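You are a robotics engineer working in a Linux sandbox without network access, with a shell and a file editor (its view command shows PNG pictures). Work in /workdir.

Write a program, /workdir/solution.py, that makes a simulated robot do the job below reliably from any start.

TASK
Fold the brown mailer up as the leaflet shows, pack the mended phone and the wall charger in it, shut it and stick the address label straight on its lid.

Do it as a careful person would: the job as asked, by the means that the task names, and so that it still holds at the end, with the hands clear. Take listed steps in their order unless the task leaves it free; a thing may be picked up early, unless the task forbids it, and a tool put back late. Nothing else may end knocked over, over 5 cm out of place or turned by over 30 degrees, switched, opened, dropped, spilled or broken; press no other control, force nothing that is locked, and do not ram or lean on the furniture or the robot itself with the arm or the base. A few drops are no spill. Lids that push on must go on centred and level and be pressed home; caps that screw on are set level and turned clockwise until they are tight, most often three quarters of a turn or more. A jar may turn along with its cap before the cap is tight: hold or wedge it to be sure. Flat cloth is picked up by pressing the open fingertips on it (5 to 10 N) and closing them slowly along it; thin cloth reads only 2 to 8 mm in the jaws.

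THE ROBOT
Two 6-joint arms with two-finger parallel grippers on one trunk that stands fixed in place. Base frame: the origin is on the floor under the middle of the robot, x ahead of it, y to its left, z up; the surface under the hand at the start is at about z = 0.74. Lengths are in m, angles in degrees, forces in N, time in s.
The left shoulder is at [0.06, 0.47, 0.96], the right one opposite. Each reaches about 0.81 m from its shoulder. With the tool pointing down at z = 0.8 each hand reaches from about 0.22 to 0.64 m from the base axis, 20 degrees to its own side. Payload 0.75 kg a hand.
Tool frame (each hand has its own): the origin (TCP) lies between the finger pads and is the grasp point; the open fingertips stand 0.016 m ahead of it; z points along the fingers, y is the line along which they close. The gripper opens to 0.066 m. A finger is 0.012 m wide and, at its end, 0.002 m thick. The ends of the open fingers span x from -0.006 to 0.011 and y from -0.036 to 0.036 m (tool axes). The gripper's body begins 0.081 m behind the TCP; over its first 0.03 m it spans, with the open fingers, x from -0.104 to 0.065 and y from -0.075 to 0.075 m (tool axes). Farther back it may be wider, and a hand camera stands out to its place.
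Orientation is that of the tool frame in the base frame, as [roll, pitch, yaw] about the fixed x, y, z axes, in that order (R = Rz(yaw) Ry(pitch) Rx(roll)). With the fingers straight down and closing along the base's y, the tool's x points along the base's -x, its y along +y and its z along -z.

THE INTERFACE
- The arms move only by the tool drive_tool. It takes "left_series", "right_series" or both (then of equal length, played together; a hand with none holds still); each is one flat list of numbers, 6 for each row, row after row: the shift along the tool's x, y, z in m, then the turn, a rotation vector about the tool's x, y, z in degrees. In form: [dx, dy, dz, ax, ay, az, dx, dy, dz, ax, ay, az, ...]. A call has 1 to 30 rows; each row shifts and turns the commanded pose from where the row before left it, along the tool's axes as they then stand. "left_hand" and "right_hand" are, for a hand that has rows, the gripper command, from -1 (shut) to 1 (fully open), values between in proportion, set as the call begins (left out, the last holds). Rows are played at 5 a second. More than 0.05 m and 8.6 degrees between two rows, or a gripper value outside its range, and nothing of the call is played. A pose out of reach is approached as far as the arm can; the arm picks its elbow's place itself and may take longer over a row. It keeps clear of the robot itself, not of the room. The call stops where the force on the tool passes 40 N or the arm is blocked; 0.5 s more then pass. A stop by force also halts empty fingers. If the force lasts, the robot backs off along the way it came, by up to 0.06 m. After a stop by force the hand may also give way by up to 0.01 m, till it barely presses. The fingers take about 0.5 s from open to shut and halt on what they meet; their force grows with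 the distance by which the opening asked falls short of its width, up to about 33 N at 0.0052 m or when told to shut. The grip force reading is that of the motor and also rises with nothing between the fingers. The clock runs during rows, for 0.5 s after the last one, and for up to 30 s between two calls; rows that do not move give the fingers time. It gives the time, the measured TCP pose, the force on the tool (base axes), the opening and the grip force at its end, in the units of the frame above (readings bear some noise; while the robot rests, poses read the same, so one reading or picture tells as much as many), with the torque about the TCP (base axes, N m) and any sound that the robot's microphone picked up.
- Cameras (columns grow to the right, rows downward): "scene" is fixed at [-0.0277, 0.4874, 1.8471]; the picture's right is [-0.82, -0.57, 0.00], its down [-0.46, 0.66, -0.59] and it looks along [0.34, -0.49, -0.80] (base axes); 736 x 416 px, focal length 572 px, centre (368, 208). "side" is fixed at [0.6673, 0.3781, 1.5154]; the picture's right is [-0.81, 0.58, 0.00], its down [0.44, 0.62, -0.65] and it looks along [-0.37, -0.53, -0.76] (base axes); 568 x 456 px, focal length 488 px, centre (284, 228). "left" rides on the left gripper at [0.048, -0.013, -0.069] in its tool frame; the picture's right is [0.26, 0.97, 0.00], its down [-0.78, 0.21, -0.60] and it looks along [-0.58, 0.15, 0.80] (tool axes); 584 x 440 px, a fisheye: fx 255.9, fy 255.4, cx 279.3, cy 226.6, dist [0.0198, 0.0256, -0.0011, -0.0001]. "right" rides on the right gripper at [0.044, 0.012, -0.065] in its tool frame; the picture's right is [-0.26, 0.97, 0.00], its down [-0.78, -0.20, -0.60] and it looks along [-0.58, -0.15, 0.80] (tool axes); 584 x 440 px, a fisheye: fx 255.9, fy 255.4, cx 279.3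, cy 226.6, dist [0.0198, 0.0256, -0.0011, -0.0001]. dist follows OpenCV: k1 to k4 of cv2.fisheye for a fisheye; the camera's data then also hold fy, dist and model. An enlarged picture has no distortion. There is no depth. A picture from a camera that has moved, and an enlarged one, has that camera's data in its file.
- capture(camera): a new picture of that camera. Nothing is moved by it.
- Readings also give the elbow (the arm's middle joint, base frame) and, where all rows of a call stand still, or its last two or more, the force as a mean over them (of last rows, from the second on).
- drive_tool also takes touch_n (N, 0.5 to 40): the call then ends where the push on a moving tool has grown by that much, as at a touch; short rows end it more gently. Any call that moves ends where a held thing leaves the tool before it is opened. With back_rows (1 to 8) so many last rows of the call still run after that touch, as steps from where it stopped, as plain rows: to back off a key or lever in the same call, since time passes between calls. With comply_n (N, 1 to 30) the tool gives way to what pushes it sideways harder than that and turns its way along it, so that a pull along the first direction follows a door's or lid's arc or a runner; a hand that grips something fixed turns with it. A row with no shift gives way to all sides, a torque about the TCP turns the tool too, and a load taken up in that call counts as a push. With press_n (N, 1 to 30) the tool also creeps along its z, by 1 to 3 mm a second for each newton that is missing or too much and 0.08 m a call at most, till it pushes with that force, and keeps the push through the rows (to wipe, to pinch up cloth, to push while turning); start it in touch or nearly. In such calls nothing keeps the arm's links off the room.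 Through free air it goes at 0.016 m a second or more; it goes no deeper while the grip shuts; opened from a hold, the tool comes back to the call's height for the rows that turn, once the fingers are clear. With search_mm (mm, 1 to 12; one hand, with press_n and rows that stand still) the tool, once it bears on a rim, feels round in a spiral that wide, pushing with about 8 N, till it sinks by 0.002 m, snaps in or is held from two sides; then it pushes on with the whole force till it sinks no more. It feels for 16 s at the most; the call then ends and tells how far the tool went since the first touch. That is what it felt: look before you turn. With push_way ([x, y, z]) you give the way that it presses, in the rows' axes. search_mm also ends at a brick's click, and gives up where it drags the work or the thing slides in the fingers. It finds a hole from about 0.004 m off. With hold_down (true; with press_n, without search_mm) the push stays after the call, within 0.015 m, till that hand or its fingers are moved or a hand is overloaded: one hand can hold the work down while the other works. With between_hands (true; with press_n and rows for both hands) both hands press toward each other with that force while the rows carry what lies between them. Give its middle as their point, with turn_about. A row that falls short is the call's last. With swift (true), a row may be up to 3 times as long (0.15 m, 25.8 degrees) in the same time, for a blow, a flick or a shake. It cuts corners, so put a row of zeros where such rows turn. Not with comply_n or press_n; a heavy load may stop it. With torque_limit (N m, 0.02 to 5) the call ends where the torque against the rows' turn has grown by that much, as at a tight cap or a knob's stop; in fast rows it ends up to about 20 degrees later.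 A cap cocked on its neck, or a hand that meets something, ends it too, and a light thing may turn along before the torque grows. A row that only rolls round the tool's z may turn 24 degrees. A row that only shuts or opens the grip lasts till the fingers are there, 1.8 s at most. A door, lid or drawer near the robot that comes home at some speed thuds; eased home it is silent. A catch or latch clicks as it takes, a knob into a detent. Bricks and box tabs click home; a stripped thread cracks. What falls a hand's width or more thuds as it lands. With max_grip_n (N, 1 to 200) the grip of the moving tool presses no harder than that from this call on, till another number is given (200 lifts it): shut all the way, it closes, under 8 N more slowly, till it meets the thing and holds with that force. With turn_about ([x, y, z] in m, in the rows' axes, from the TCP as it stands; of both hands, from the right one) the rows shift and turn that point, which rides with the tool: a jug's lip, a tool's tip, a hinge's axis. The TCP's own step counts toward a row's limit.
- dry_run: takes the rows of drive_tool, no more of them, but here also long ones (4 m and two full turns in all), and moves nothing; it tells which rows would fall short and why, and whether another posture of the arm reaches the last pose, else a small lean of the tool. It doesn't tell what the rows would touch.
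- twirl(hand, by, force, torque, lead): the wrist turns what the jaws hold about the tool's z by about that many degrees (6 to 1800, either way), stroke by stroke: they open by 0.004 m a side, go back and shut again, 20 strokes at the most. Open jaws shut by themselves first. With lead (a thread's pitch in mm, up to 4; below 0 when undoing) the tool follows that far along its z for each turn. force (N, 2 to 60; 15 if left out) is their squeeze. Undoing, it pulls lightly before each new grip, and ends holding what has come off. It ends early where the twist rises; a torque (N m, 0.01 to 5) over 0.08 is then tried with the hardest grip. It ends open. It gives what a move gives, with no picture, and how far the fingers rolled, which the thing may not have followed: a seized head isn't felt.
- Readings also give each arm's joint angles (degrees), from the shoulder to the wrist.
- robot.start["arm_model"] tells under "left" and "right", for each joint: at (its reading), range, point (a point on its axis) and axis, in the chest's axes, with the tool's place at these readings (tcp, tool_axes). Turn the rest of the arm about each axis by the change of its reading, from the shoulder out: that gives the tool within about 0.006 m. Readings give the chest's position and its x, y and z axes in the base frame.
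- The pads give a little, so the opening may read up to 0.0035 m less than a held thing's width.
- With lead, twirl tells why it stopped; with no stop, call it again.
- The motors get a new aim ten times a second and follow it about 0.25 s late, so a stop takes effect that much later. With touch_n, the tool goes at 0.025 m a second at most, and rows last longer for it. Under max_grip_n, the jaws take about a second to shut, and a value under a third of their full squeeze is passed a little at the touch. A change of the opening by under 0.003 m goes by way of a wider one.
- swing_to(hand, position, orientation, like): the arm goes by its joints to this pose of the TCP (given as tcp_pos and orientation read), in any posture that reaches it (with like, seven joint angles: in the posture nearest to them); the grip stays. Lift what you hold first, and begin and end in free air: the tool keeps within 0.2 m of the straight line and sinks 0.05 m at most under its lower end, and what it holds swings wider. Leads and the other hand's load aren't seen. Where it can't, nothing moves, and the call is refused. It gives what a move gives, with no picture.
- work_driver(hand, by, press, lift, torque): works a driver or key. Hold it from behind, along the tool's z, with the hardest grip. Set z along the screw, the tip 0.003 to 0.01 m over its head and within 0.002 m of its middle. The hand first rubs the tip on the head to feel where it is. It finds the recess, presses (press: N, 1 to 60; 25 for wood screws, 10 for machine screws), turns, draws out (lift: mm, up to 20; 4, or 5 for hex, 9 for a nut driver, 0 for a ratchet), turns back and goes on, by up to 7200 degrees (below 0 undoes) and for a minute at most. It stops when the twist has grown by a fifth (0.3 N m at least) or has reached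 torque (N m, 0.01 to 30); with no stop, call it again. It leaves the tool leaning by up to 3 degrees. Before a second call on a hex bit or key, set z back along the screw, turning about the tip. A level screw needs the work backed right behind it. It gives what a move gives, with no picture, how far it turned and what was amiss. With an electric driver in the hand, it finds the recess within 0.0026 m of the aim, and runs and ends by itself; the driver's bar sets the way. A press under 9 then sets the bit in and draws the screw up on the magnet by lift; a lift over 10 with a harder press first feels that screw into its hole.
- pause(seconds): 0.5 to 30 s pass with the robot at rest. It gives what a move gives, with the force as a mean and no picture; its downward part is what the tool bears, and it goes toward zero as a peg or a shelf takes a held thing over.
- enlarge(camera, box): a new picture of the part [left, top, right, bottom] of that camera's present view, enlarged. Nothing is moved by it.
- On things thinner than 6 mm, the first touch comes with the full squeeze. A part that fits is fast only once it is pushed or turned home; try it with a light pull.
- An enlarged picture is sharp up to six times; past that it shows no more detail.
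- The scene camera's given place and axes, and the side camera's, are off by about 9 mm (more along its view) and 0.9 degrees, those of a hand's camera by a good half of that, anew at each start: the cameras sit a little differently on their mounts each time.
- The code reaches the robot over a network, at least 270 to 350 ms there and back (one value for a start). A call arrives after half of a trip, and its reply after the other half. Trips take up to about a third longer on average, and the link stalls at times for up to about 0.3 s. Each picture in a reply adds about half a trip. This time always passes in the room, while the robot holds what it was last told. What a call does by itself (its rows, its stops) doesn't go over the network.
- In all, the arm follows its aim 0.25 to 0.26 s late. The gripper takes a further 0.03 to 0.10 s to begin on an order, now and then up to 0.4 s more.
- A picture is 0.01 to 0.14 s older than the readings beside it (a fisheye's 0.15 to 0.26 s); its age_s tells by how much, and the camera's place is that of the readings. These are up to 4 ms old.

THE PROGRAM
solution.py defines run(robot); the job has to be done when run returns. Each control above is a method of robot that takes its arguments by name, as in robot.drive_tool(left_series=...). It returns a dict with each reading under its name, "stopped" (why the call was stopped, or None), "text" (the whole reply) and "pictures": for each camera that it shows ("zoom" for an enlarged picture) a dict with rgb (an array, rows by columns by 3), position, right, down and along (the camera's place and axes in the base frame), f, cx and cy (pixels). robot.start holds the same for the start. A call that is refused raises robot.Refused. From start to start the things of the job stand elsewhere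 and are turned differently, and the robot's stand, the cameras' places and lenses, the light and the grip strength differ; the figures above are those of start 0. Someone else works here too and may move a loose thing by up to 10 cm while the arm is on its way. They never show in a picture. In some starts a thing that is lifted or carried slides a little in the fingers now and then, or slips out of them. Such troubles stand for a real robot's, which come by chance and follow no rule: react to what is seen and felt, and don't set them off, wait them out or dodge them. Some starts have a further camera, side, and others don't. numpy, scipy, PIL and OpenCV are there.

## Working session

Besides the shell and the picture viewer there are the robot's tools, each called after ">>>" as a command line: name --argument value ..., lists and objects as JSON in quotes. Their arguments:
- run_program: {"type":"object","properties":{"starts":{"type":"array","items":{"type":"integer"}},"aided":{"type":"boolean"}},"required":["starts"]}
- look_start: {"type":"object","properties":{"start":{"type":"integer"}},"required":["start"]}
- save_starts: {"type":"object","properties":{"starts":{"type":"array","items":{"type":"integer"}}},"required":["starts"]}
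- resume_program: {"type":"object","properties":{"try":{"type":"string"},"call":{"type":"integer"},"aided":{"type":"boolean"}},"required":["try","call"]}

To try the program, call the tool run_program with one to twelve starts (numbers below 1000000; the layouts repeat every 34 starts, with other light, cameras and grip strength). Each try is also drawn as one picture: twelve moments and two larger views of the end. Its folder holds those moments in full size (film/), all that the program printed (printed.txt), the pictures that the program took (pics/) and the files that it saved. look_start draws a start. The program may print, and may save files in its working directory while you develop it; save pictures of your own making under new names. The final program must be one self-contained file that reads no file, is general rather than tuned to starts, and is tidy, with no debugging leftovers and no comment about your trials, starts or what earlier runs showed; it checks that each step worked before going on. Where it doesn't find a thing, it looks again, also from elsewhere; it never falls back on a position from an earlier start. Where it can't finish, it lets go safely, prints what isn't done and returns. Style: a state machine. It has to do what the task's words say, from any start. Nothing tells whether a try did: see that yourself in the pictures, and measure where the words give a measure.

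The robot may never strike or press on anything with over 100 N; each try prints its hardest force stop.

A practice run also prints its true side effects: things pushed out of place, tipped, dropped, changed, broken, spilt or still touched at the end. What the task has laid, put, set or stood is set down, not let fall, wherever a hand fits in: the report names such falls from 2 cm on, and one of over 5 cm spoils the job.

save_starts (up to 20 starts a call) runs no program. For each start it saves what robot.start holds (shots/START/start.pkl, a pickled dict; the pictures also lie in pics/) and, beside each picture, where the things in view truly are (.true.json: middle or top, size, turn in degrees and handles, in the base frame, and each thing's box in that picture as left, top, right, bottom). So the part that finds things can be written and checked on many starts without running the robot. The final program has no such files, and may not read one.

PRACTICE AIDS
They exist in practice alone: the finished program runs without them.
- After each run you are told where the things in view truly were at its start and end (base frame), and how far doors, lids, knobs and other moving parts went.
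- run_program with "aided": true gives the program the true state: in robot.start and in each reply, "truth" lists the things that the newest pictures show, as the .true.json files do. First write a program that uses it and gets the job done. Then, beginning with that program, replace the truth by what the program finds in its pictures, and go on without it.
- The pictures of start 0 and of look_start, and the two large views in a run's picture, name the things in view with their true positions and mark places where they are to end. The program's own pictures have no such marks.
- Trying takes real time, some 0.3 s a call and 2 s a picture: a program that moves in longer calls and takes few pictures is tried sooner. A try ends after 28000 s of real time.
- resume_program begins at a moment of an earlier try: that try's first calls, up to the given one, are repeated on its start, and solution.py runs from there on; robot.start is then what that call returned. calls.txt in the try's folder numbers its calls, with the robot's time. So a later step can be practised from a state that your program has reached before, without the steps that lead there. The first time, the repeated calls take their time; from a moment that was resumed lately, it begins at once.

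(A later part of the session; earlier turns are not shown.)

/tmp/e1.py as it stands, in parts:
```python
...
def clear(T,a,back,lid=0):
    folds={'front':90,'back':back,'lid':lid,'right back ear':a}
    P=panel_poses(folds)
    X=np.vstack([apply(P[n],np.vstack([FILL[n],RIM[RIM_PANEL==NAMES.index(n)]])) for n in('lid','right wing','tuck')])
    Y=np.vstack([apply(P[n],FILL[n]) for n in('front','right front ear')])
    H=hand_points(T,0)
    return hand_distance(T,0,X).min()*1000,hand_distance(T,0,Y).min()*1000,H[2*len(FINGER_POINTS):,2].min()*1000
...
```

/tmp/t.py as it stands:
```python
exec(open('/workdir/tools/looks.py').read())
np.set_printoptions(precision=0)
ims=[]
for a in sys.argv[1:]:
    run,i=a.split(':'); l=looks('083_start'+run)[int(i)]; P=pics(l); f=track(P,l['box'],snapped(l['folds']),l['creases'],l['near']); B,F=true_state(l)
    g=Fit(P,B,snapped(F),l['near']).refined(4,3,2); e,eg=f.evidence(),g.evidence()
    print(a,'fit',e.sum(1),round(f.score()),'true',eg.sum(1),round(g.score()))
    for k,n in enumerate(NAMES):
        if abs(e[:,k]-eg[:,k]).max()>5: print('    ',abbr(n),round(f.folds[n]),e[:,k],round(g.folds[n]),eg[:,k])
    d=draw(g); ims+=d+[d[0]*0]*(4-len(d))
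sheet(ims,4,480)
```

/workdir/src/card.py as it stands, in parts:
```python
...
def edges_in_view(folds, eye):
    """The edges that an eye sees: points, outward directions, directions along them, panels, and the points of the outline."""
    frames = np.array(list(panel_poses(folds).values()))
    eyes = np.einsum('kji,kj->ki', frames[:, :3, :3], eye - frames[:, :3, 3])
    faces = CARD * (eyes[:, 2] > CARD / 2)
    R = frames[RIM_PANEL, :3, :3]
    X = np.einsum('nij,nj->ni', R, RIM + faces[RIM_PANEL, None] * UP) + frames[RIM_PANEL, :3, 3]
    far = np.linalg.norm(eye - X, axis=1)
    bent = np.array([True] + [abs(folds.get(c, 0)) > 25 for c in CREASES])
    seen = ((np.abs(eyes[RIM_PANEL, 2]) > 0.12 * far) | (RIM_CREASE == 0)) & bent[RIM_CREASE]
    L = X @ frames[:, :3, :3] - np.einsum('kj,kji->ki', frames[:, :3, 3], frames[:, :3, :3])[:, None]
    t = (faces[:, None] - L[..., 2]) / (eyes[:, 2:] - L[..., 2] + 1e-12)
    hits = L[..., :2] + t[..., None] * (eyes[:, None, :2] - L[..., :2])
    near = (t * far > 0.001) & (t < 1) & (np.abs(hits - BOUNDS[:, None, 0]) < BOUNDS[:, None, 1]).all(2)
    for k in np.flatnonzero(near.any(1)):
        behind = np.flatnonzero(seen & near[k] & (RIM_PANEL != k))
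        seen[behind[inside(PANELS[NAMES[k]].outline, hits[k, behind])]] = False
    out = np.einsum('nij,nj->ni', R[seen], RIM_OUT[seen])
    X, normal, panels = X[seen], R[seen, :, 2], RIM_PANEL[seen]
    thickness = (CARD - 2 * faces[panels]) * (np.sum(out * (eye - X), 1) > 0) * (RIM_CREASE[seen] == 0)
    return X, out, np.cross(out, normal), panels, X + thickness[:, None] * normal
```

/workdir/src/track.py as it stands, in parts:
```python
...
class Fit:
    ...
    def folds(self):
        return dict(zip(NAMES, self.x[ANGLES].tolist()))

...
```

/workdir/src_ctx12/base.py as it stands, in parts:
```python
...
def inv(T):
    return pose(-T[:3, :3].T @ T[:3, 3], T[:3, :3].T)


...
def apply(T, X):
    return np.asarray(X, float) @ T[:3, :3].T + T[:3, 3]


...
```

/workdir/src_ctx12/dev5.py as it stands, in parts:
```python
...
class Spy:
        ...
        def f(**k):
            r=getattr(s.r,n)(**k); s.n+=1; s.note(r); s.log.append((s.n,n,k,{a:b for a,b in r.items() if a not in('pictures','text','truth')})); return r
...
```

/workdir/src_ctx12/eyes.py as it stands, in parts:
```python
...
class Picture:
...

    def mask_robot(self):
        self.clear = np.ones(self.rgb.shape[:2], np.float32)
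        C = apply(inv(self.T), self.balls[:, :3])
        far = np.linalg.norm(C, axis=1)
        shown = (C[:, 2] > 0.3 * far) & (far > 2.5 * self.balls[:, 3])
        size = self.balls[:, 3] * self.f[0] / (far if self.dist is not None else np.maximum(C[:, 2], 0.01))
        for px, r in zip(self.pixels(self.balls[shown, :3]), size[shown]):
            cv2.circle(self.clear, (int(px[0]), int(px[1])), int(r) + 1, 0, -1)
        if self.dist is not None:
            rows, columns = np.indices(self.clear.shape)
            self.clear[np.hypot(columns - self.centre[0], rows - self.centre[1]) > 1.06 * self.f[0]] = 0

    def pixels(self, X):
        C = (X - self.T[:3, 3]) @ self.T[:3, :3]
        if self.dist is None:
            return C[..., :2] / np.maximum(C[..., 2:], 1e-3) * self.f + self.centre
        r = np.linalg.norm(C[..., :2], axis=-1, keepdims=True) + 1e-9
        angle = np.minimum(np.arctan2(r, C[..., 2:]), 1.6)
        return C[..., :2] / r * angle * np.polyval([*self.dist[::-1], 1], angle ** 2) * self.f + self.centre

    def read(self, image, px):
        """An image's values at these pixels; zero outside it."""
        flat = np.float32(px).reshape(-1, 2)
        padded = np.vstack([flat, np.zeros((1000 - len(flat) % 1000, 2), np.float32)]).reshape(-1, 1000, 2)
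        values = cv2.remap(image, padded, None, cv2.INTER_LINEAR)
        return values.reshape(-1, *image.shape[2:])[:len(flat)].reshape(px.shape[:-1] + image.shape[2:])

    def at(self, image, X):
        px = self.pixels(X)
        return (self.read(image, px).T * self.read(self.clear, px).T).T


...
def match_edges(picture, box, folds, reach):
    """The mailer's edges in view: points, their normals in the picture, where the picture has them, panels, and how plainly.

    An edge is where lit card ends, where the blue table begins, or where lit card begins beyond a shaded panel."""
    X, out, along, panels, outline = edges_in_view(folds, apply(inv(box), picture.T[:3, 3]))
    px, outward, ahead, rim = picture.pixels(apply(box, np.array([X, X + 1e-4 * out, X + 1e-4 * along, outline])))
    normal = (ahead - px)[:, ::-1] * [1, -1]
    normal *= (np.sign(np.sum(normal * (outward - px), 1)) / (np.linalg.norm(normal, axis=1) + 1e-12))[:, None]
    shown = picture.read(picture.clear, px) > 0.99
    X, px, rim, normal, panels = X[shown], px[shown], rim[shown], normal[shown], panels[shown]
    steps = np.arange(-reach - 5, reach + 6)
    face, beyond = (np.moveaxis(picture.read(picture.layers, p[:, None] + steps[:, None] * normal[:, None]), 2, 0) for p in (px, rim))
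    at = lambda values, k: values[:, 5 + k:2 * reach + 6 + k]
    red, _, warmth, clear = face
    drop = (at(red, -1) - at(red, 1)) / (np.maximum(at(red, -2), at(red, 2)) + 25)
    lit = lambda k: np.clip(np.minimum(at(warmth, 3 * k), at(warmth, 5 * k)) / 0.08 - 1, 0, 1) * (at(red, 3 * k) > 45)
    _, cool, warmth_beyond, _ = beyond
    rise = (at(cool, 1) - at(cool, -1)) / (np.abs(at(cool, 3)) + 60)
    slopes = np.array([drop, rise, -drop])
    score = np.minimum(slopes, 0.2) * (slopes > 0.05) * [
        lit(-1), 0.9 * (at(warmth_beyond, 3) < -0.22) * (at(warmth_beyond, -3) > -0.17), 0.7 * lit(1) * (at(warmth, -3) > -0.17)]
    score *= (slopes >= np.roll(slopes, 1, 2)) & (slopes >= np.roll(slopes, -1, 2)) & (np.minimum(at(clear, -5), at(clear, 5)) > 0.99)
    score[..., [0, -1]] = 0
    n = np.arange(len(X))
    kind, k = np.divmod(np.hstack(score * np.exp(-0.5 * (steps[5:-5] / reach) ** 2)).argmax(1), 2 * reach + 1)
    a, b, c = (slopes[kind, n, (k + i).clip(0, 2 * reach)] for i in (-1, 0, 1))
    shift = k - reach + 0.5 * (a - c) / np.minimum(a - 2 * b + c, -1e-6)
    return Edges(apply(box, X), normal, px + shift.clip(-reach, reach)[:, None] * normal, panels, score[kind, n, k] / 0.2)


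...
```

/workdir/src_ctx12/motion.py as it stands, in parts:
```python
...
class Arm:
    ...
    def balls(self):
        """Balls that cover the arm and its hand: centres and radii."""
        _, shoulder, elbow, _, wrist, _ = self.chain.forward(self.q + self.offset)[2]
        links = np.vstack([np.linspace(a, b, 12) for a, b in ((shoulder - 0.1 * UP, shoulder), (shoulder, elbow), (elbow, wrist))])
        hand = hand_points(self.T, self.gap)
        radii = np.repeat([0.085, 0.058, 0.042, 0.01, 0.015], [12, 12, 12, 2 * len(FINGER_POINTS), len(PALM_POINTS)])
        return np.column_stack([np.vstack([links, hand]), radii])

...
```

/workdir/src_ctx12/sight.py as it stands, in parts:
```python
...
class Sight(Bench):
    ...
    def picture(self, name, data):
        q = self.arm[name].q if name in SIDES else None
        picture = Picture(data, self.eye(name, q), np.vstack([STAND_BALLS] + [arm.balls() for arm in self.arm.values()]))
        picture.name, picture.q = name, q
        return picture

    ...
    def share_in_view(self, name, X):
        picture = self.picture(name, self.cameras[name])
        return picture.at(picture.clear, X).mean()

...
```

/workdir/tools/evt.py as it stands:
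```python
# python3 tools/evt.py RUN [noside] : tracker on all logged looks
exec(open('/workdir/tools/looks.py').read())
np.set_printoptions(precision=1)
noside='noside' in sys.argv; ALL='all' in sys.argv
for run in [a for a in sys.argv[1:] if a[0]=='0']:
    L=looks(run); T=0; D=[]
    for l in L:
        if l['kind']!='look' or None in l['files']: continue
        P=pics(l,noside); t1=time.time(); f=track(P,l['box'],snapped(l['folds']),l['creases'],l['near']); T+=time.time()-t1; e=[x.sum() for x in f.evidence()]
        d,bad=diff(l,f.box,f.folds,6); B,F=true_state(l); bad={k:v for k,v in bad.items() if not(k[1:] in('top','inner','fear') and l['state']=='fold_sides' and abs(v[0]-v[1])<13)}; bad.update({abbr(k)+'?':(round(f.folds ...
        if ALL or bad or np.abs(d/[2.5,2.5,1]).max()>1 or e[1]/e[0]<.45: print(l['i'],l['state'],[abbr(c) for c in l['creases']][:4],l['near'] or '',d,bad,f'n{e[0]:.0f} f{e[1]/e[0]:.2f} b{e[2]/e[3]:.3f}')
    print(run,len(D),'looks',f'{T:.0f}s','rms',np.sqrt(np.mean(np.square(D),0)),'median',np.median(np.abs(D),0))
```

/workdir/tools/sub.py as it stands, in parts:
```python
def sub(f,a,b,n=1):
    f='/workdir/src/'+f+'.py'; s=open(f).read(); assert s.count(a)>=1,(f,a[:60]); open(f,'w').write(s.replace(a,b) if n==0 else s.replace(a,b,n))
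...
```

View /workdir/view/a.png

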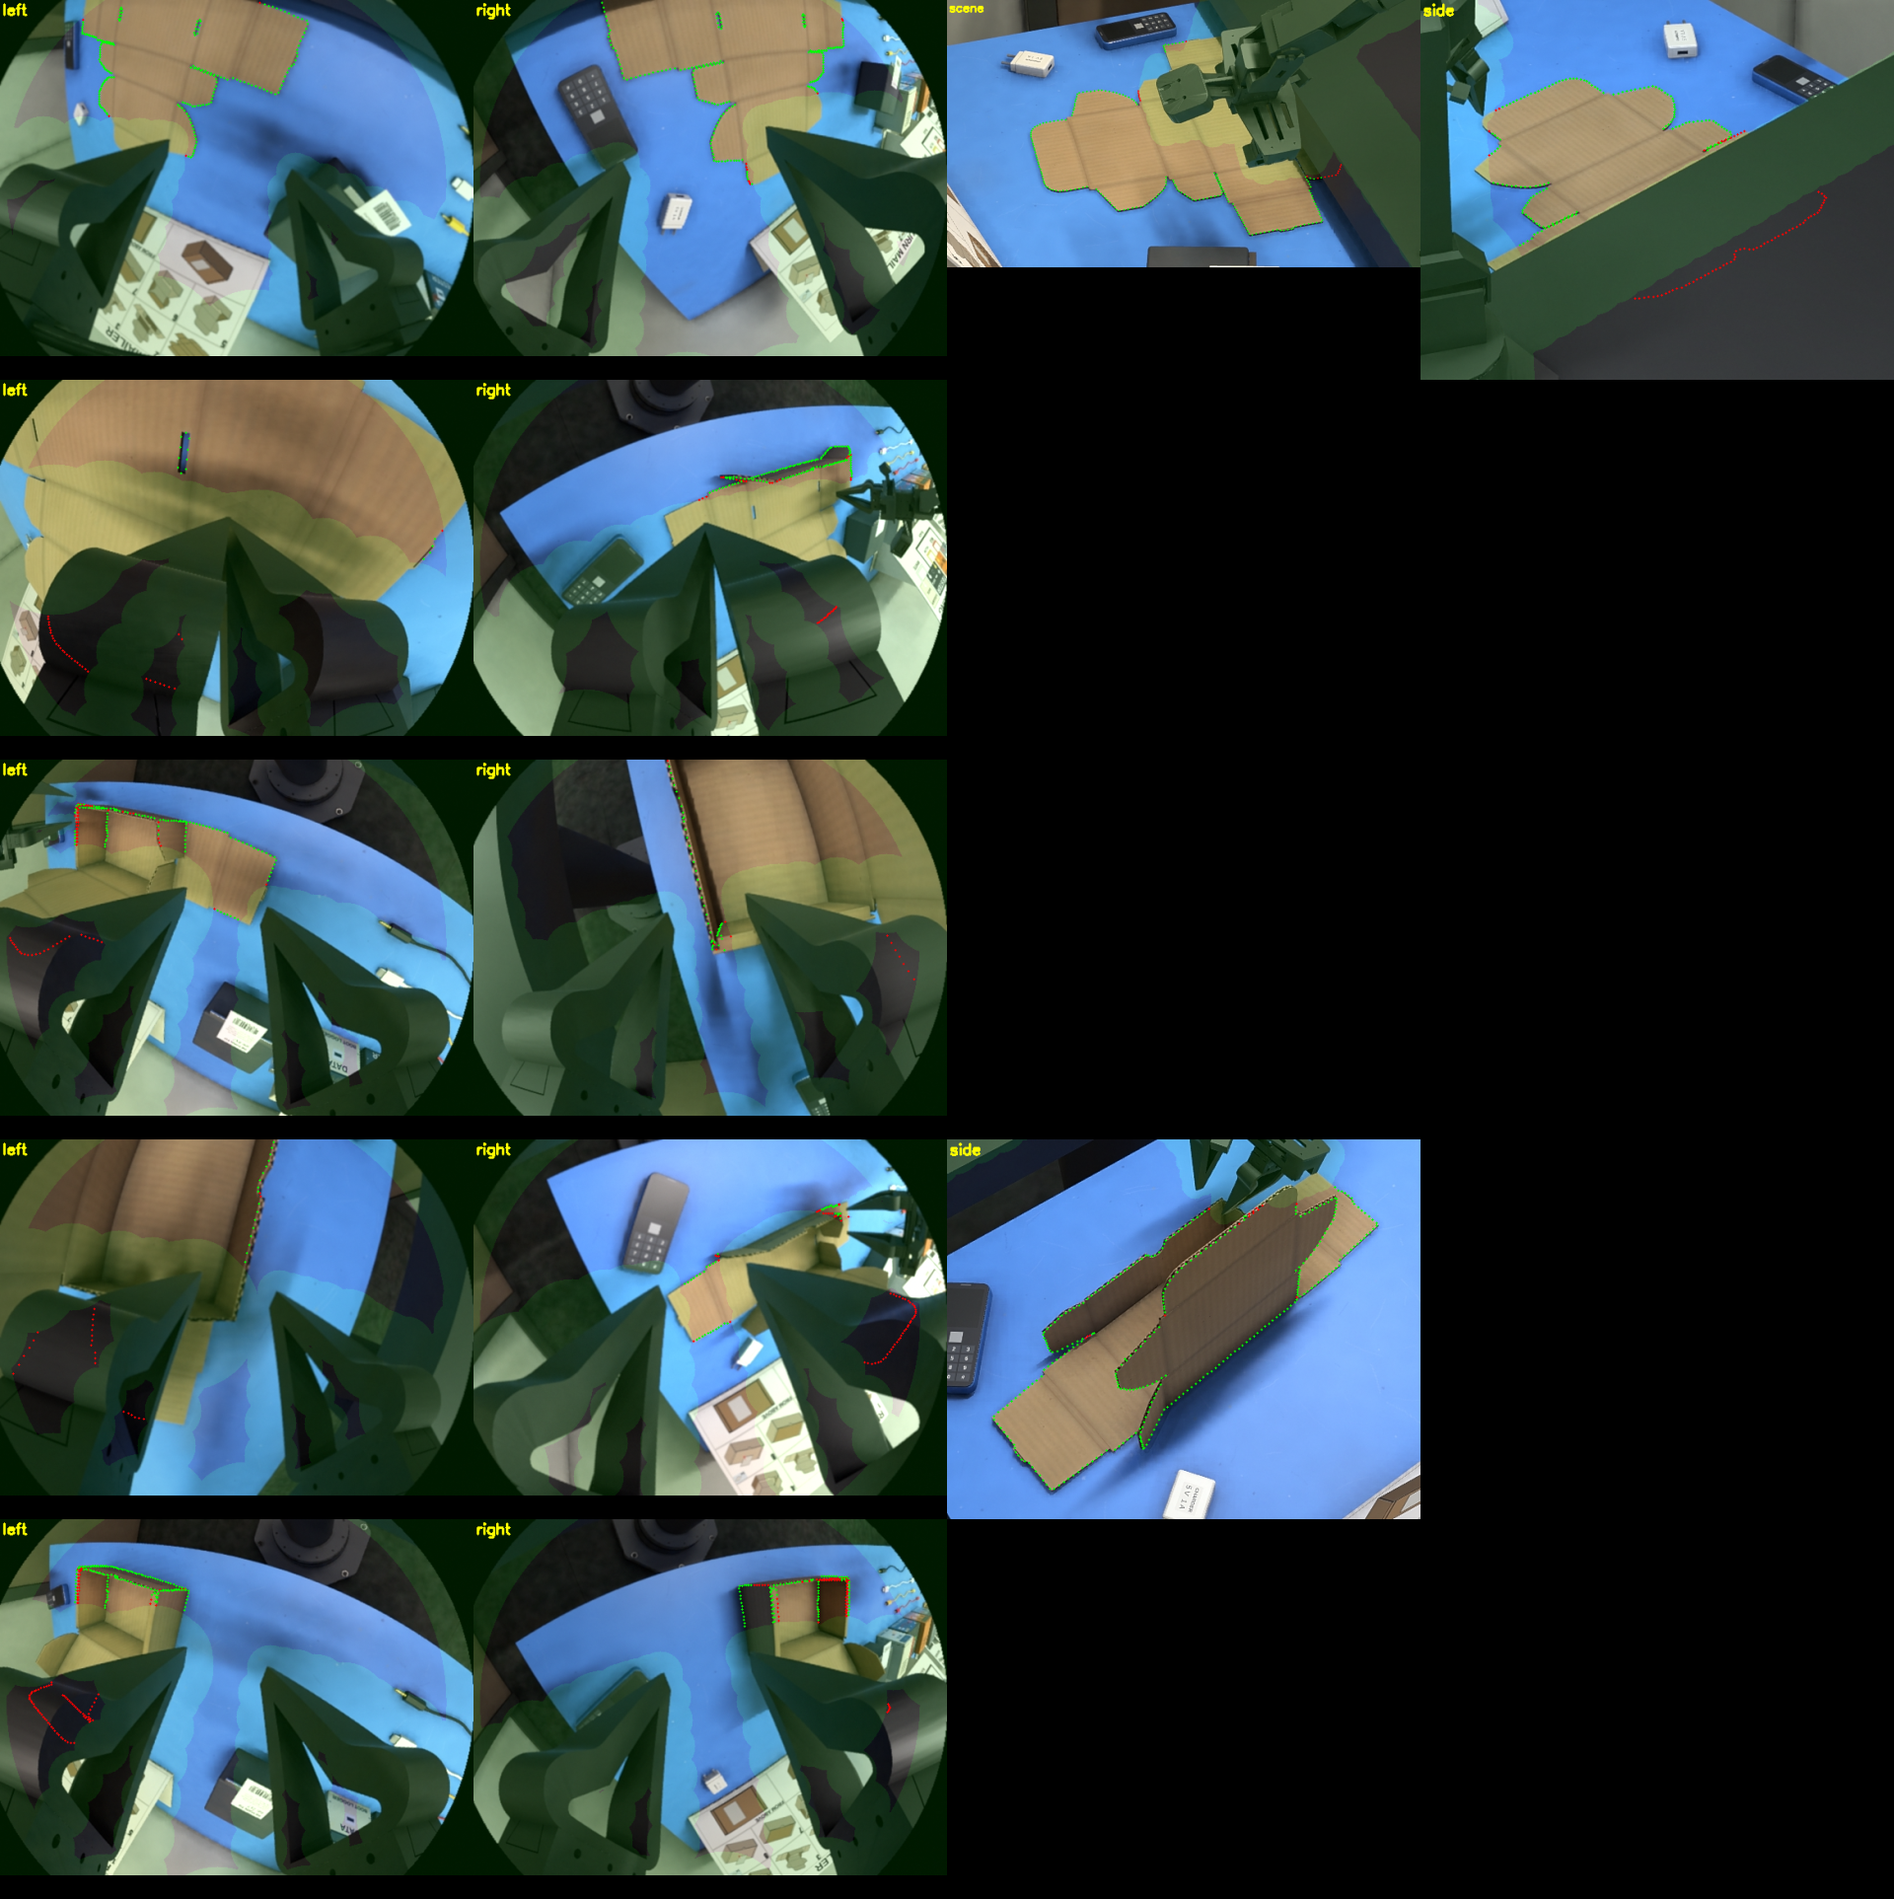

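```bash
cd /workdir; cat src/shape.py; cat src/motion.py
```

```text
# ---------------------------------------------------------------- the gripper's shape

def block(x, y, back):
    return [(-1, 0, 0, -x[0]), (1, 0, 0, x[1]), (0, -1, 0, -y[0]), (0, 1, 0, y[1]), (0, 0, 1, -back[0]), (0, 0, -1, back[1])]


def solid(planes):
    planes = np.array(planes, float)
    return planes / np.linalg.norm(planes[:, :3], axis=1)[:, None] * [1, 1, 1, 0.001]


FINGER = solid(block((-23, 30), (0, 27), (0, 87)) + [(0, 1, .47, 2), (1, 0, .35, 5), (-1, 0, .35, 5)])
PALM_BLOCKS = [((-23, 30), (-77, 77), (87, 110)), ((-116, -68), (-24, 24), (107, 150)), ((33, 60), (-35, 35), (82, 110)),
               ((-70, 36), (-36, 36), (110, 240))]
PALM = [solid(block(*b)) for b in PALM_BLOCKS]


def lattice(*spans, step):
    """Points on the faces of a block."""
    X = grid(*[np.linspace(a, b, int(np.ceil((b - a) / step)) + 1) for a, b in spans])
    return X[((X == X.min(0)) | (X == X.max(0))).any(1)]


STAND_FRONT, STAND_TOP = 0.18, 0.862     # the robot keeps its hands ahead of the one or above the other
STAND_BALLS = grid([0.11, 0.145], np.arange(-0.6, 0.6, 0.025), [0.828], [0.03])
PALM_POINTS = np.vstack([lattice(*b, step=20) for b in PALM_BLOCKS]) * [.001, .001, -.001]
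FINGER_POINTS = np.array([(x * min(5 + .35 * d, 26), y * min(2 + .47 * d, 27), -d)
                          for d in (4, 16, 28, 40, 52, 64, 76) for x in (-1, 1) for y in (0, 1)]) / 1000
FINGERTIPS = np.array([[0, 0.035, 0], [0, -0.035, 0]])


def hand_points(T, gap):
    finger = FINGER_POINTS + [0, gap / 2, 0]
    return apply(T, np.vstack([finger, finger * [1, -1, 1], PALM_POINTS]))


def hand_distance(T, gap, X, fingers=True):
    """Roughly how far each point is from a gripper at pose T."""
    L = apply(inv(T), X)
    parts = [(L, part) for part in PALM]
    if fingers:
        parts.append((np.column_stack([L[:, 0], np.abs(L[:, 1]) - gap / 2, L[:, 2]]), FINGER))
    return np.min([(Y @ part[:, :3].T - part[:, 3]).max(1) for Y, part in parts], axis=0)

# ---------------------------------------------------------------- arms

JOINTS = [0, 1, 3, 4, 5, 6]                             # the third reading is no real joint
TIP = pose([0.003, 0, 0.016])                           # between the fingertips, from the TCP
OPEN = 0.066
GIVE = 1 / np.array([48., 265., 227., 11., 40., 10.])   # radians per N m of outer load
SAG = np.radians([0, .2, .19, 1.2, .5, 2])              # radians per N m of the arm's weight
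LAG = np.radians([.27, .1, .15, .14, .17, .3])          # by friction
LOAD_LAG = np.radians([0, .115, .125, 0, 0, 0])         # by friction, per N m


class Chain:
    """Kinematics of one arm, from its joints to the point between its fingertips."""

    def __init__(self, model, chest):
        self.q0 = np.radians(model['at'])[JOINTS]
        self.limits = np.radians(model['range'])[JOINTS]
        self.points = np.array(model['point'])[JOINTS] + chest
        self.axes = np.array([unit(model['axis'][j]) for j in JOINTS])
        self.end = pose(np.array(model['tcp']) + chest, squared_up(np.array(model['tool_axes']).T)) @ TIP
        self.K = np.array([skew(a) for a in self.axes])
        self.K2 = self.K @ self.K

    def forward(self, q):
        """Pose, Jacobian and the places of the joints."""
        d = (q - self.q0)[:, None, None]
        turns = np.eye(3) + np.sin(d) * self.K + (1 - np.cos(d)) * self.K2
        R, t, A, P = np.eye(3), np.zeros(3), np.zeros((6, 3)), np.zeros((6, 3))
        for i in range(6):
            A[i], P[i] = R @ self.axes[i], R @ self.points[i] + t
            R = R @ turns[i]
            t = P[i] - R @ self.points[i]
        T = pose(t, R) @ self.end
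        return T, np.vstack([np.cross(A, T[:3, 3] - P).T, A.T]), P

    def inverse(self, T, q):
        """Joints near q for a pose, and by how much they miss it."""
        for _ in range(40):
            F, J, _ = self.forward(q)
            e = np.r_[T[:3, 3] - F[:3, 3], rotv(T[:3, :3] @ F[:3, :3].T)]
            if np.abs(e).max() < 2e-5:
                break
            d = np.linalg.solve(J.T @ J + 1e-5 * np.eye(6), J.T @ e)
            q = np.clip(q + d / max(1, np.abs(d).max() / 0.3), *self.limits.T)
        return q, np.linalg.norm(e[:3]) + 0.1 * np.linalg.norm(e[3:])

    def postures(self, T):
        """Joints for many poses at once, with the elbow up and the wrist bent the usual way; NaN out of reach."""
        shoulder, elbow, wrist = self.points[[1, 2, 4]]
        upper, fore = np.linalg.norm(elbow - shoulder), np.linalg.norm(wrist - elbow)
        reach = np.vstack([wrist, (T @ inv(self.end) @ [*wrist, 1])[:, :3]]) - shoulder
        r = np.linalg.norm(reach, axis=1)
        opposite = lambda a, b, c: np.arccos(np.clip((a * a + b * b - c * c) / (2 * a * b), -1, 1))
        swing = np.arctan2(reach[:, 1], reach[:, 0]) * self.axes[0, 2]
        d = np.column_stack([swing, -np.arcsin(reach[:, 2] / r) - opposite(upper, r, fore), -opposite(upper, fore, r)])
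        d = d[1:] - d[0]
        arm = Rotation.from_rotvec(d[:, :1] * self.axes[0]) * Rotation.from_rotvec((d[:, 1:2] + d[:, 2:]) * self.axes[1])
        frame = axes(np.cross(self.axes[3], self.axes[4]), self.axes[4])
        straight = rot(-self.q0[4] * self.axes[4])
        hand = frame.T @ arm.inv().as_matrix() @ T[:, :3, :3] @ (straight @ self.end[:3, :3]).T @ frame
        roll, spin = np.arctan2(hand[:, 1, 0], -hand[:, 2, 0]), np.arctan2(hand[:, 0, 1], hand[:, 0, 2])
        spin = spin * np.sign(straight @ self.axes[5] @ self.axes[3])
        q = self.q0 + np.column_stack([d, roll, np.arccos(np.clip(hand[:, 0, 0], -1, 1)) - self.q0[4], spin])
        q = (q + np.pi) % (2 * np.pi) - np.pi
        return np.where(r[1:, None] < upper + fore, q, np.nan)

    def weight(self, q):
        """Rough torque of the arm's own weight on each joint."""
        T, J, P = self.forward(q)
        masses = ((0.8, (P[1] + P[2]) / 2, 1), (0.7, (P[2] + P[4]) / 2, 2), (0.6, apply(T, [-0.02, 0, -0.125]), 5))
        return sum(np.einsum('ij,ij->i', J[3:].T, np.cross(p - P, -9.81 * m * UP)) * (np.arange(6) <= last)
                   for m, p, last in masses)


class Arm:
    """One arm: where it truly is, and what to command so that its soft, sticky joints get somewhere."""

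    def __init__(self, side, start):
        self.side = side
        self.chain = Chain(start['arm_model'][side], np.array(start['chest position']))
        self.offset, self.base = np.zeros(6), np.eye(4)
        self.way, self.trim, self.force = np.zeros(6), np.zeros(6), np.zeros(3)
        self.command, self.grip, self.load = None, OPEN, None
        self.read(start)
        self.aim = self.q

    def read(self, reply):
        R = Rotation.from_euler('xyz', reply[self.side + '_orientation'], degrees=True).as_matrix()
        self.measured = pose(reply[self.side + '_tcp_pos'], R)
        T = self.measured @ TIP
        q = np.radians(reply[self.side + '_joint angles'])[JOINTS]
        F, J, _ = self.chain.forward(q)
        weight = np.repeat([10., 1.], 3)
        e, J = np.r_[T[:3, 3] - F[:3, 3], rotv(R @ F[:3, :3].T)] * weight, J * weight[:, None]
        self.q = q + np.linalg.solve(J.T @ J + np.eye(6), J.T @ e)
        self.gap = reply[self.side + '_finger_gap']
        self.squeeze = reply[self.side + '_finger_force']

    def true(self, q):
        return self.base @ self.chain.forward(q + self.offset)[0]

    @property
    def T(self):
        return self.true(self.q)

    @property
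    def goal(self):
        return self.true(self.aim)

    def balls(self):
        """Balls that cover the arm and its hand: centres and radii."""
        _, shoulder, elbow, _, wrist, _ = self.chain.forward(self.q + self.offset)[2]
        links = np.vstack([np.linspace(a, b, 12) for a, b in ((shoulder - 0.1 * UP, shoulder), (shoulder, elbow), (elbow, wrist))])
        hand = hand_points(self.T, self.gap)
        radii = np.repeat([0.085, 0.058, 0.042, 0.01, 0.015], [12, 12, 12, 2 * len(FINGER_POINTS), len(PALM_POINTS)])
        return np.column_stack([np.vstack([links, hand]), radii])

    def solve(self, T, near=None):
        q, miss = self.chain.inverse(inv(self.base) @ T, (self.aim if near is None else near) + self.offset)
        q = q - self.offset
        inside = np.all(np.abs(q - self.chain.limits.mean(1)) < np.ptp(self.chain.limits, axis=1) / 2 - 0.05)
        return q if miss < 5e-4 and inside else None

    def posture(self, T):
        """Joints for a pose, with the wrist bent the usual way; None if there are none."""
        q = self.chain.postures((inv(self.base) @ T)[None])[0] - self.offset
        return self.solve(T, q) if q[4] > 0.12 else None

    def ease(self, T):
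        """For many poses, how many degrees the joints stay from their limits and from a straight elbow or wrist."""
        q = self.chain.postures(inv(self.base) @ T) - self.offset
        low, high = self.chain.limits.T
        spare = np.column_stack([q - low, high - q, (q[:, 2] - 0.3) / 2, q[:, 4] - 0.1, (2.85 - np.abs(q[:, 3])) / 2,
                                 (high[5] - np.abs(q[:, 5])) / 2.5])
        return np.nan_to_num(np.degrees(spare.min(1)), nan=-90)

    def along(self, path):
        aims = [self.aim]
        for T in path:
            aims.append(self.solve(T, aims[-1]))
            if aims[-1] is None:
                raise Trouble(f'the {self.side} hand cannot reach {np.round(T[:3, 3], 3)}')
        return aims[1:]

    def drive(self, q, force):
        """Joint command under which the arm comes to rest at q while it pushes with a force."""
        weight, load = self.chain.weight(q), -self.chain.forward(q)[1][:3].T @ force
        return q - SAG * weight - GIVE * load + self.way * (LAG + LOAD_LAG * np.abs(weight)) + self.trim


class Hands:
    """Moves both arms through true poses of their fingertips."""

    def __init__(self, robot):
        self.robot = robot
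        self.arm = {side: Arm(side, robot.start) for side in SIDES}
        self.clicks = 0

    def take(self, reply):
        if 'left_tcp_pos' in reply:
            for arm in self.arm.values():
                arm.read(reply)
        self.clicks += any('sound' in key and 'click' in str(value) for key, value in reply.items())
        return reply

    def swing(self, side, q):
        """Go by the joints; this also makes the robot's commanded pose known."""
        arm = self.arm[side]
        arm.way, arm.trim, arm.force = np.zeros(6), np.zeros(6), np.zeros(3)
        command = arm.drive(q, arm.force)
        T = arm.chain.forward(command)[0] @ inv(TIP)
        self.take(self.robot.swing_to(
            hand=side, position=T[:3, 3].tolist(), like=np.insert(np.degrees(command), 2, 0).tolist(),
            orientation=Rotation.from_matrix(T[:3, :3]).as_euler('xyz', degrees=True).tolist()))
        arm.command, arm.aim = T, q

    def go(self, ways, step=0.03, turn=7., grip=None, force=None, **options):
        """Lead hands together, each through its poses; step and turn are the most per row."""
        ways = {s: w if isinstance(w, list) else [w] for s, w in ways.items()}
        for side in list(grip or ()) + list(force or ()):
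            ways.setdefault(side, [self.arm[side].goal])
        legs = max(len(w) for w in ways.values())
        ways = {s: [self.arm[s].goal] + w + w[-1:] * (legs - len(w)) for s, w in ways.items()}
        paths = {s: [] for s in ways}
        for i in range(legs):
            n = max(np.divide(apart(w[i], w[i + 1]), (step, turn)).max() for w in ways.values())
            n = max(1, int(np.ceil(n - 1e-6)))
            for s, w in ways.items():
                paths[s] += [between(w[i], w[i + 1], (k + 1) / n) for k in range(n)]
        return self.lead({s: self.arm[s].along(path) for s, path in paths.items()}, grip, force, **options)

    def lead(self, aims, grip=None, force=None, free=False, wait=0, sliding=False, **options):
        """Lead the hands through joint angles; a new force to push with comes on by degrees."""
        commands = {s: [] for s in aims}
        for s, path in aims.items():
            arm = self.arm[s]
            push = np.array((force or {}).get(s, arm.force), float)
            before = arm.q if free else arm.aim
            arm.trim = arm.trim * (not free)
            for k, q in enumerate(path):
                arm.way = np.clip(arm.way + (q - before) / np.radians(0.06), -1, 1)
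                driven, before = arm.drive(q, arm.force + (push - arm.force) * (k + 1) / len(path)), q
                commands[s].append(arm.chain.forward(driven)[0] @ inv(TIP))
            arm.aim, arm.force = path[-1], push
        for s, gap in (grip or {}).items():
            self.arm[s].grip = gap
            options[s + '_hand'] = float(np.clip(2 * gap / OPEN - 1, -1, 1))
            options.setdefault('max_grip_n', 200)
        ends = {s: (self.arm[s].aim, self.arm[s].force) for s in aims}
        for _ in range(4):
            try:
                return self.play(commands, wait, options)
            except Slipped:
                if not sliding:
                    raise
                commands = {s: c[-1:] for s, c in commands.items()}
                for s in aims:
                    self.arm[s].aim, self.arm[s].force = ends[s]

    def play(self, commands, wait, options):
        rows = {s: [] for s in commands}
        for targets in zip(*commands.values()):
            starts = [self.arm[s].command for s in commands]
            n = int(max(np.divide(apart(A, B), (0.0495, 8.5)).max() for A, B in zip(starts, targets))) + 1
            for s, A, B in zip(commands, starts, targets):
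                for k in range(n):
                    D = inv(between(A, B, k / n)) @ between(A, B, (k + 1) / n)
                    rows[s] += D[:3, 3].tolist() + np.degrees(rotv(D[:3, :3])).tolist()
                self.arm[s].command = B
        rows = {s: r + [0.] * 6 * wait for s, r in rows.items()}
        for i in range(0, max(map(len, rows.values())), 180):
            self.drive({s: r[i:i + 180] for s, r in rows.items()}, options)

    def drive(self, rows, options):
        reply = self.take(self.robot.drive_tool(**{s + '_series': r for s, r in rows.items()}, **options))
        why = reply['stopped'] or next((f'{k}: {v}' for k, v in reply.items() if 'out of reach' in k), None)
        if why:
            holding = {s: (arm.aim, arm.force) for s, arm in self.arm.items() if s not in rows and s not in why and arm.force.any()}
            for side, arm in self.arm.items():      # a stop resets the commanded poses of both hands
                self.swing(side, arm.q)
            for side, (aim, force) in holding.items():
                self.lead({side: [aim]}, force={side: force}, sliding=True)
            raise (Slipped if 'left the tool' in why else Trouble)(why)

    def close(self, side, gap, most=200, wait=2):
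        """Set a hand's opening while it stands still."""
        self.arm[side].grip, self.arm[side].load = gap, None
        try:
            self.drive({side: [0.] * 6 * wait}, {side + '_hand': 2 * gap / OPEN - 1, 'max_grip_n': most})
        except Slipped:
            pass
        return self.arm[side].gap

    def error(self, side):
        return self.arm[side].goal[:3, 3] - self.arm[side].T[:3, 3]

    def settle(self, *sides, within=0.001, tries=3):
        """Correct what is left between the hands and their goals."""
        trims = {s: self.arm[s].trim for s in sides}
        for _ in range(tries):
            off = [s for s in sides if np.linalg.norm(self.error(s)) > within]
            if not off:
                break
            for s in off:
                arm = self.arm[s]
                if np.linalg.norm(self.error(s)) > 0.015:
                    raise Trouble(f'something is in the way of the {s} hand')
                miss = arm.aim - arm.q
                miss = miss * (np.abs(miss) > np.radians(0.03))
                same = miss * arm.way > 0
                arm.trim = arm.trim + np.where(same, 0.9, 0.3) * miss
                arm.way = np.where(miss == 0, arm.way / 2, np.clip(arm.way * same + miss / np.radians(0.12), -1, 1))
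            self.go({s: self.arm[s].goal for s in off})
        for s in sides:
            if np.linalg.norm(self.error(s)) > 0.005:       # it leans on something
                self.arm[s].trim = trims[s]
```

```bash
cd /workdir; cat tools/sub.py; python3 - <<'E'
exec(open('/workdir/tools/sub.py').read())
s=open('/workdir/src/eyes.py').read()
a=s.index("    def mask_robot(self):"); b=s.index("    def pixels(self, X):")
s=s[:a]+'''    def mask_robot(self):
        """free: where the robot cannot be; clear: that, and where else card or table shows."""
        self.free = np.ones(self.rgb.shape[:2], np.float32)
        C = apply(inv(self.T), self.balls[:, :3])
        far = np.linalg.norm(C, axis=1)
        shown = (C[:, 2] > 0.3 * far) & (far > 1.3 * self.balls[:, 3])
        size = self.balls[:, 3] * self.f[0] / (far if self.dist is not None else np.maximum(C[:, 2], 0.01))
        for px, r in zip(self.pixels(self.balls[shown, :3]), size[shown]):
            cv2.circle(self.free, (int(px[0]), int(px[1])), int(r) + 1, 0, -1)
        plain = np.float32(((self.kind > 0) & (self.rgb[..., 0] > 60)) | (self.table > 0))
        plain = cv2.erode(cv2.morphologyEx(plain, cv2.MORPH_CLOSE, np.ones((9, 9))), np.ones((3, 3)))
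        self.clear = np.maximum(self.free, plain)
        if self.dist is not None:
            rows, columns = np.indices(self.clear.shape)
            self.clear[np.hypot(columns - self.centre[0], rows - self.centre[1]) > 1.06 * self.f[0]] = 0

'''+s[b:]
s=s.replace("""    shown = picture.read(picture.clear, px) > 0.99
""","""    beside = np.array([px - 5 * normal, px + 5 * normal])
    shown = (picture.read(picture.clear, beside).min(0) > 0.99) & picture.read(picture.kind, beside).any(0)
""")
open('/workdir/src/eyes.py','w').write(s)
s=open('/workdir/src/sight.py').read()
s=s.replace("return picture.at(picture.clear, X).mean()","return picture.read(picture.free, picture.pixels(X)).mean()")
open('/workdir/src/sight.py','w').write(s)
E
python3 /tmp/t.py 3:2 20:26 20:61 12:53 
```

```text
def sub(f,a,b,n=1):
    f='/workdir/src/'+f+'.py'; s=open(f).read(); assert s.count(a)>=1,(f,a[:60]); open(f,'w').write(s.replace(a,b) if n==0 else s.replace(a,b,n))
def cut(f,a,b,new):
    f='/workdir/src/'+f+'.py'; s=open(f).read(); i=s.index(a); j=s.index(b,i); open(f,'w').write(s[:i]+new+s[j:])
3:2 fit [ 879.  873.   12. 1916.] 2878 true [ 879.  873.   12. 1916.] 2878
20:26 fit [433. 305.   5. 736.] 1046 true [433. 304.   5. 736.] 1045
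20:61 fit [367. 269.   5. 760.] 1059 true [367. 268.   5. 760.] 1057
12:53 fit [624. 597.   4. 953.] 1544 true [624. 596.   4. 953.] 1543
```

View /workdir/view/a.png

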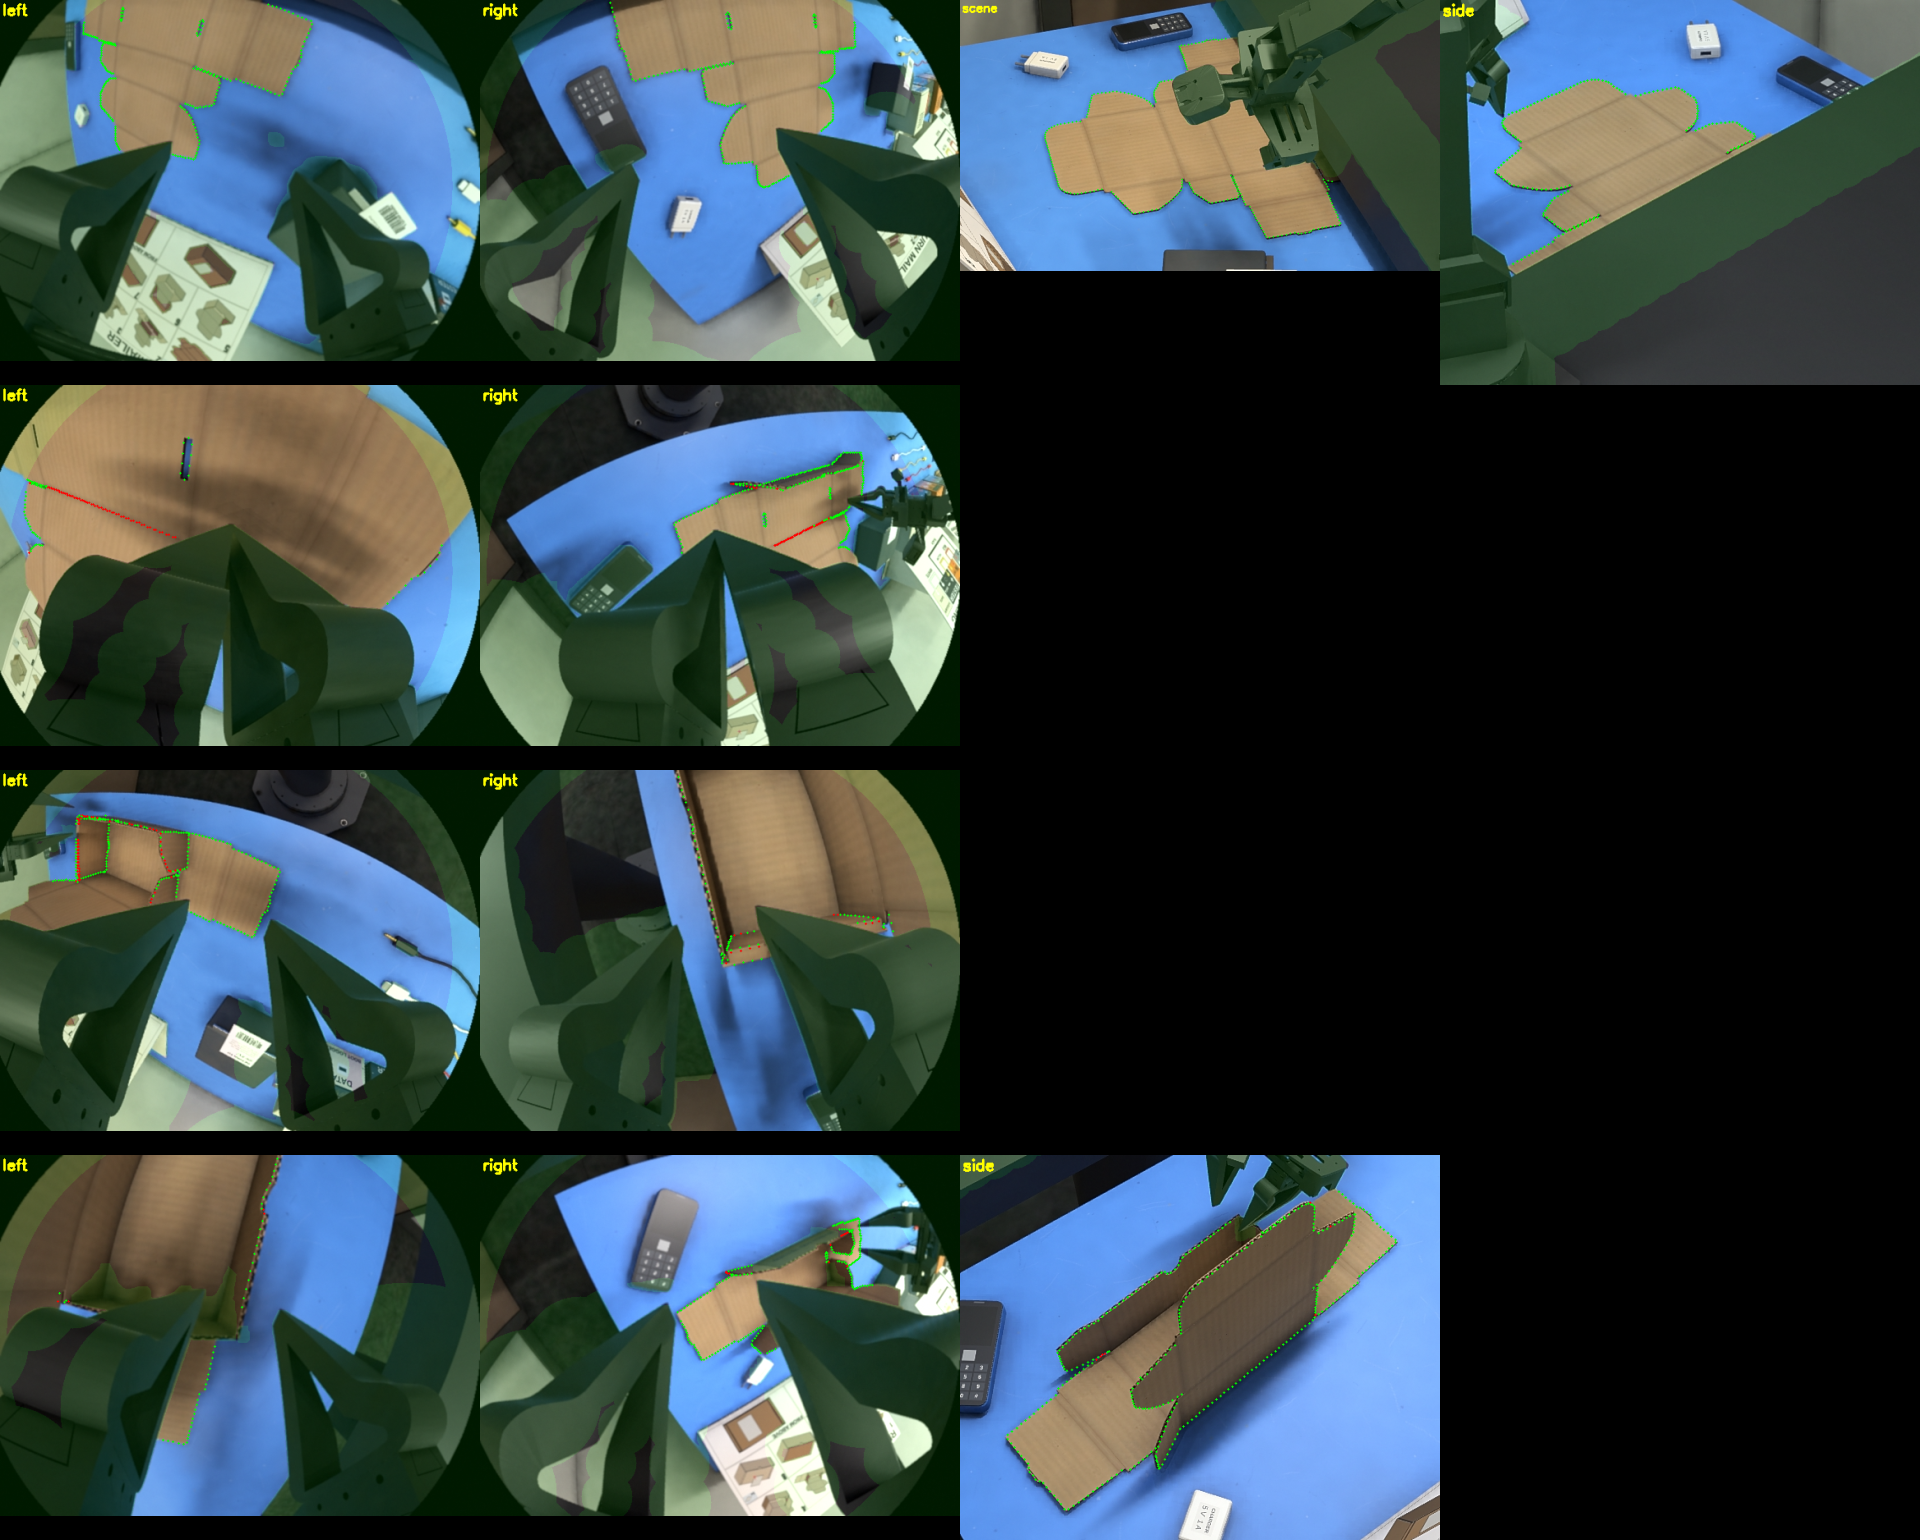

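```bash
cd /workdir; python3 - <<'E'
exec(open('/workdir/tools/sub.py').read())
sub('card',"abs(folds.get(c, 0)) > 25","abs(folds.get(c, 0)) > 45")
E
cat > /tmp/ev.sh <<'E'
export OMP_NUM_THREADS=1; cd /workdir; (python3 tools/evt.py 083_start0 083_start3 $1 > /tmp/a.txt &  python3 tools/evt.py 083_start12 083_start20 083_start9 $1 > /tmp/b.txt; wait); cat /tmp/a.txt /tmp/b.txt
E
sh /tmp/ev.sh noside
```

```text
21 stand_front ['front']  [-0.4 -0.5 -0.2] {'Lfear': (0, -7), 'Rfear': (0, -7)} n883 f0.89 b0.002
41 fold_ears [] right [18.8 27.4  0.9] {'Rinner': (70, 0), 'Rtop': (38, 0), 'Router': (53, 1), 'Rwing': (0, -8), 'front?': (47, 74), 'Rfear?': (0, -19)} n428 f0.21 b0.033
51 fold_ears ['Lbear']  [-1.2 -0.1  0. ] {'Lbear': (80, 92)} n482 f0.93 b0.003
79 fold_wings []  [-0.5  0.8  0.3] {'Linner': (93, 86)} n190 f0.76 b0.000
083_start0 96 looks 96s rms [2.  2.9 0.2] median [0.4 0.3 0.1]
64 fold_ears ['back']  [ 1.3  0.8 -0.1] {'lid': (7, 1)} n457 f0.85 b0.005
86 fold_wings ['Lwing']  [1.7 1.  0.2] {'front': (97, 90)} n326 f0.59 b0.002
118 stick_label [] right [ 0.6 -0.7 -0.4] {'lid': (-9, 6), 'tuck': (44, 72)} n719 f0.58 b0.019
127 stick_label ['front', 'back', 'lid', 'tuck']  [ 0.6 -1.5  0.2] {'Lwing?': (92, 111)} n633 f0.89 b0.005
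083_start3 119 looks 167s rms [0.7 0.6 0.2] median [0.5 0.4 0.2]
28 stand_back []  [ -0.5 -11.2  -4.2] {} n57 f0.42 b0.054
32 stand_back ['front', 'Lbear', 'Rbear']  [-0.5  0.6 -0.4] {'front?': (58, 80)} n486 f0.96 b0.006
36 fold_ears []  [ 65.4 182.6  68.9] {'Lbear': (-32, -8), 'back': (42, 56), 'Router': (81, -1), 'Rbear': (-30, -14), 'front?': (27, 80), 'Lfear?': (0, -18)} n157 f0.00 b0.023
37 fold_ears []  [-0.3  1.1 -0.3] {'back': (51, 62)} n132 f0.65 b0.002
51 fold_ears ['back']  [-1.   0.3 -0.2] {'lid': (10, 0), 'Rwing': (44, -1)} n184 f0.78 b0.003
55 fold_ears []  [0.  0.1 0.3] {'Rfear': (0, -13)} n343 f0.91 b0.008
59 fold_ears []  [ 0.7 -0.3 -0.4] {'lid': (44, 0)} n229 f0.82 b0.006
61 fold_sides []  [ 0.1 -0.4 -0.1] {'lid': (27, 0), 'Rwing?': (71, 1)} n169 f0.80 b0.005
64 fold_sides ['Router']  [ 0.1 -1.  -0.9] {'Rwing?': (53, 1)} n103 f0.78 b0.029
67 fold_sides []  [-0. -0. -1.] {} n174 f0.72 b0.010
89 pack []  [ 0.7 -0.8 -0.8] {'tuck': (66, 59), 'back?': (57, 84)} n302 f0.67 b0.041
91 shut ['lid', 'tuck']  [ 0.3  0.8 -0.1] {'front?': (104, 86)} n526 f0.70 b0.014
92 shut [] left [ 0.4  0.3 -0.3] {'Rwing?': (71, 92)} n464 f0.62 b0.010
94 stick_label []  [ 0.1  0.7 -0.3] {'front?': (107, 89)} n628 f0.70 b0.019
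083_start12 93 looks 92s rms [ 6.8 19.   7.2] median [0.5 0.3 0.2]
15 crease_back [] left [-0.2 -1.6  0.7] {'front': (90, 72)} n341 f0.81 b0.005
42 fold_ears []  [ 0.1 -0.6 -0. ] {'Lbear': (97, 90)} n475 f0.93 b0.004
52 fold_ears []  [ 0.7 -0.8  0.1] {'back': (88, 71)} n233 f0.80 b0.010
65 fold_sides ['Louter']  [ 0.2 -1.1 -0. ] {'back?': (48, 88)} n277 f0.63 b0.000
86 shut ['lid', 'tuck']  [0.4 0.5 0.2] {'front?': (106, 87)} n523 f0.67 b0.009
87 shut [] left [ 0.9 -0.8  0.2] {'Rwing?': (71, 92)} n572 f0.67 b0.006
083_start20 88 looks 51s rms [0.5 0.6 0.2] median [0.3 0.5 0.1]
34 crease_back [] right [ 0.1 -0.2  0.4] {'Lfear': (0, -9)} n575 f0.98 b0.002
083_start9 44 looks 85s rms [0.3 0.3 0.2] median [0.2 0.2 0.1]
```

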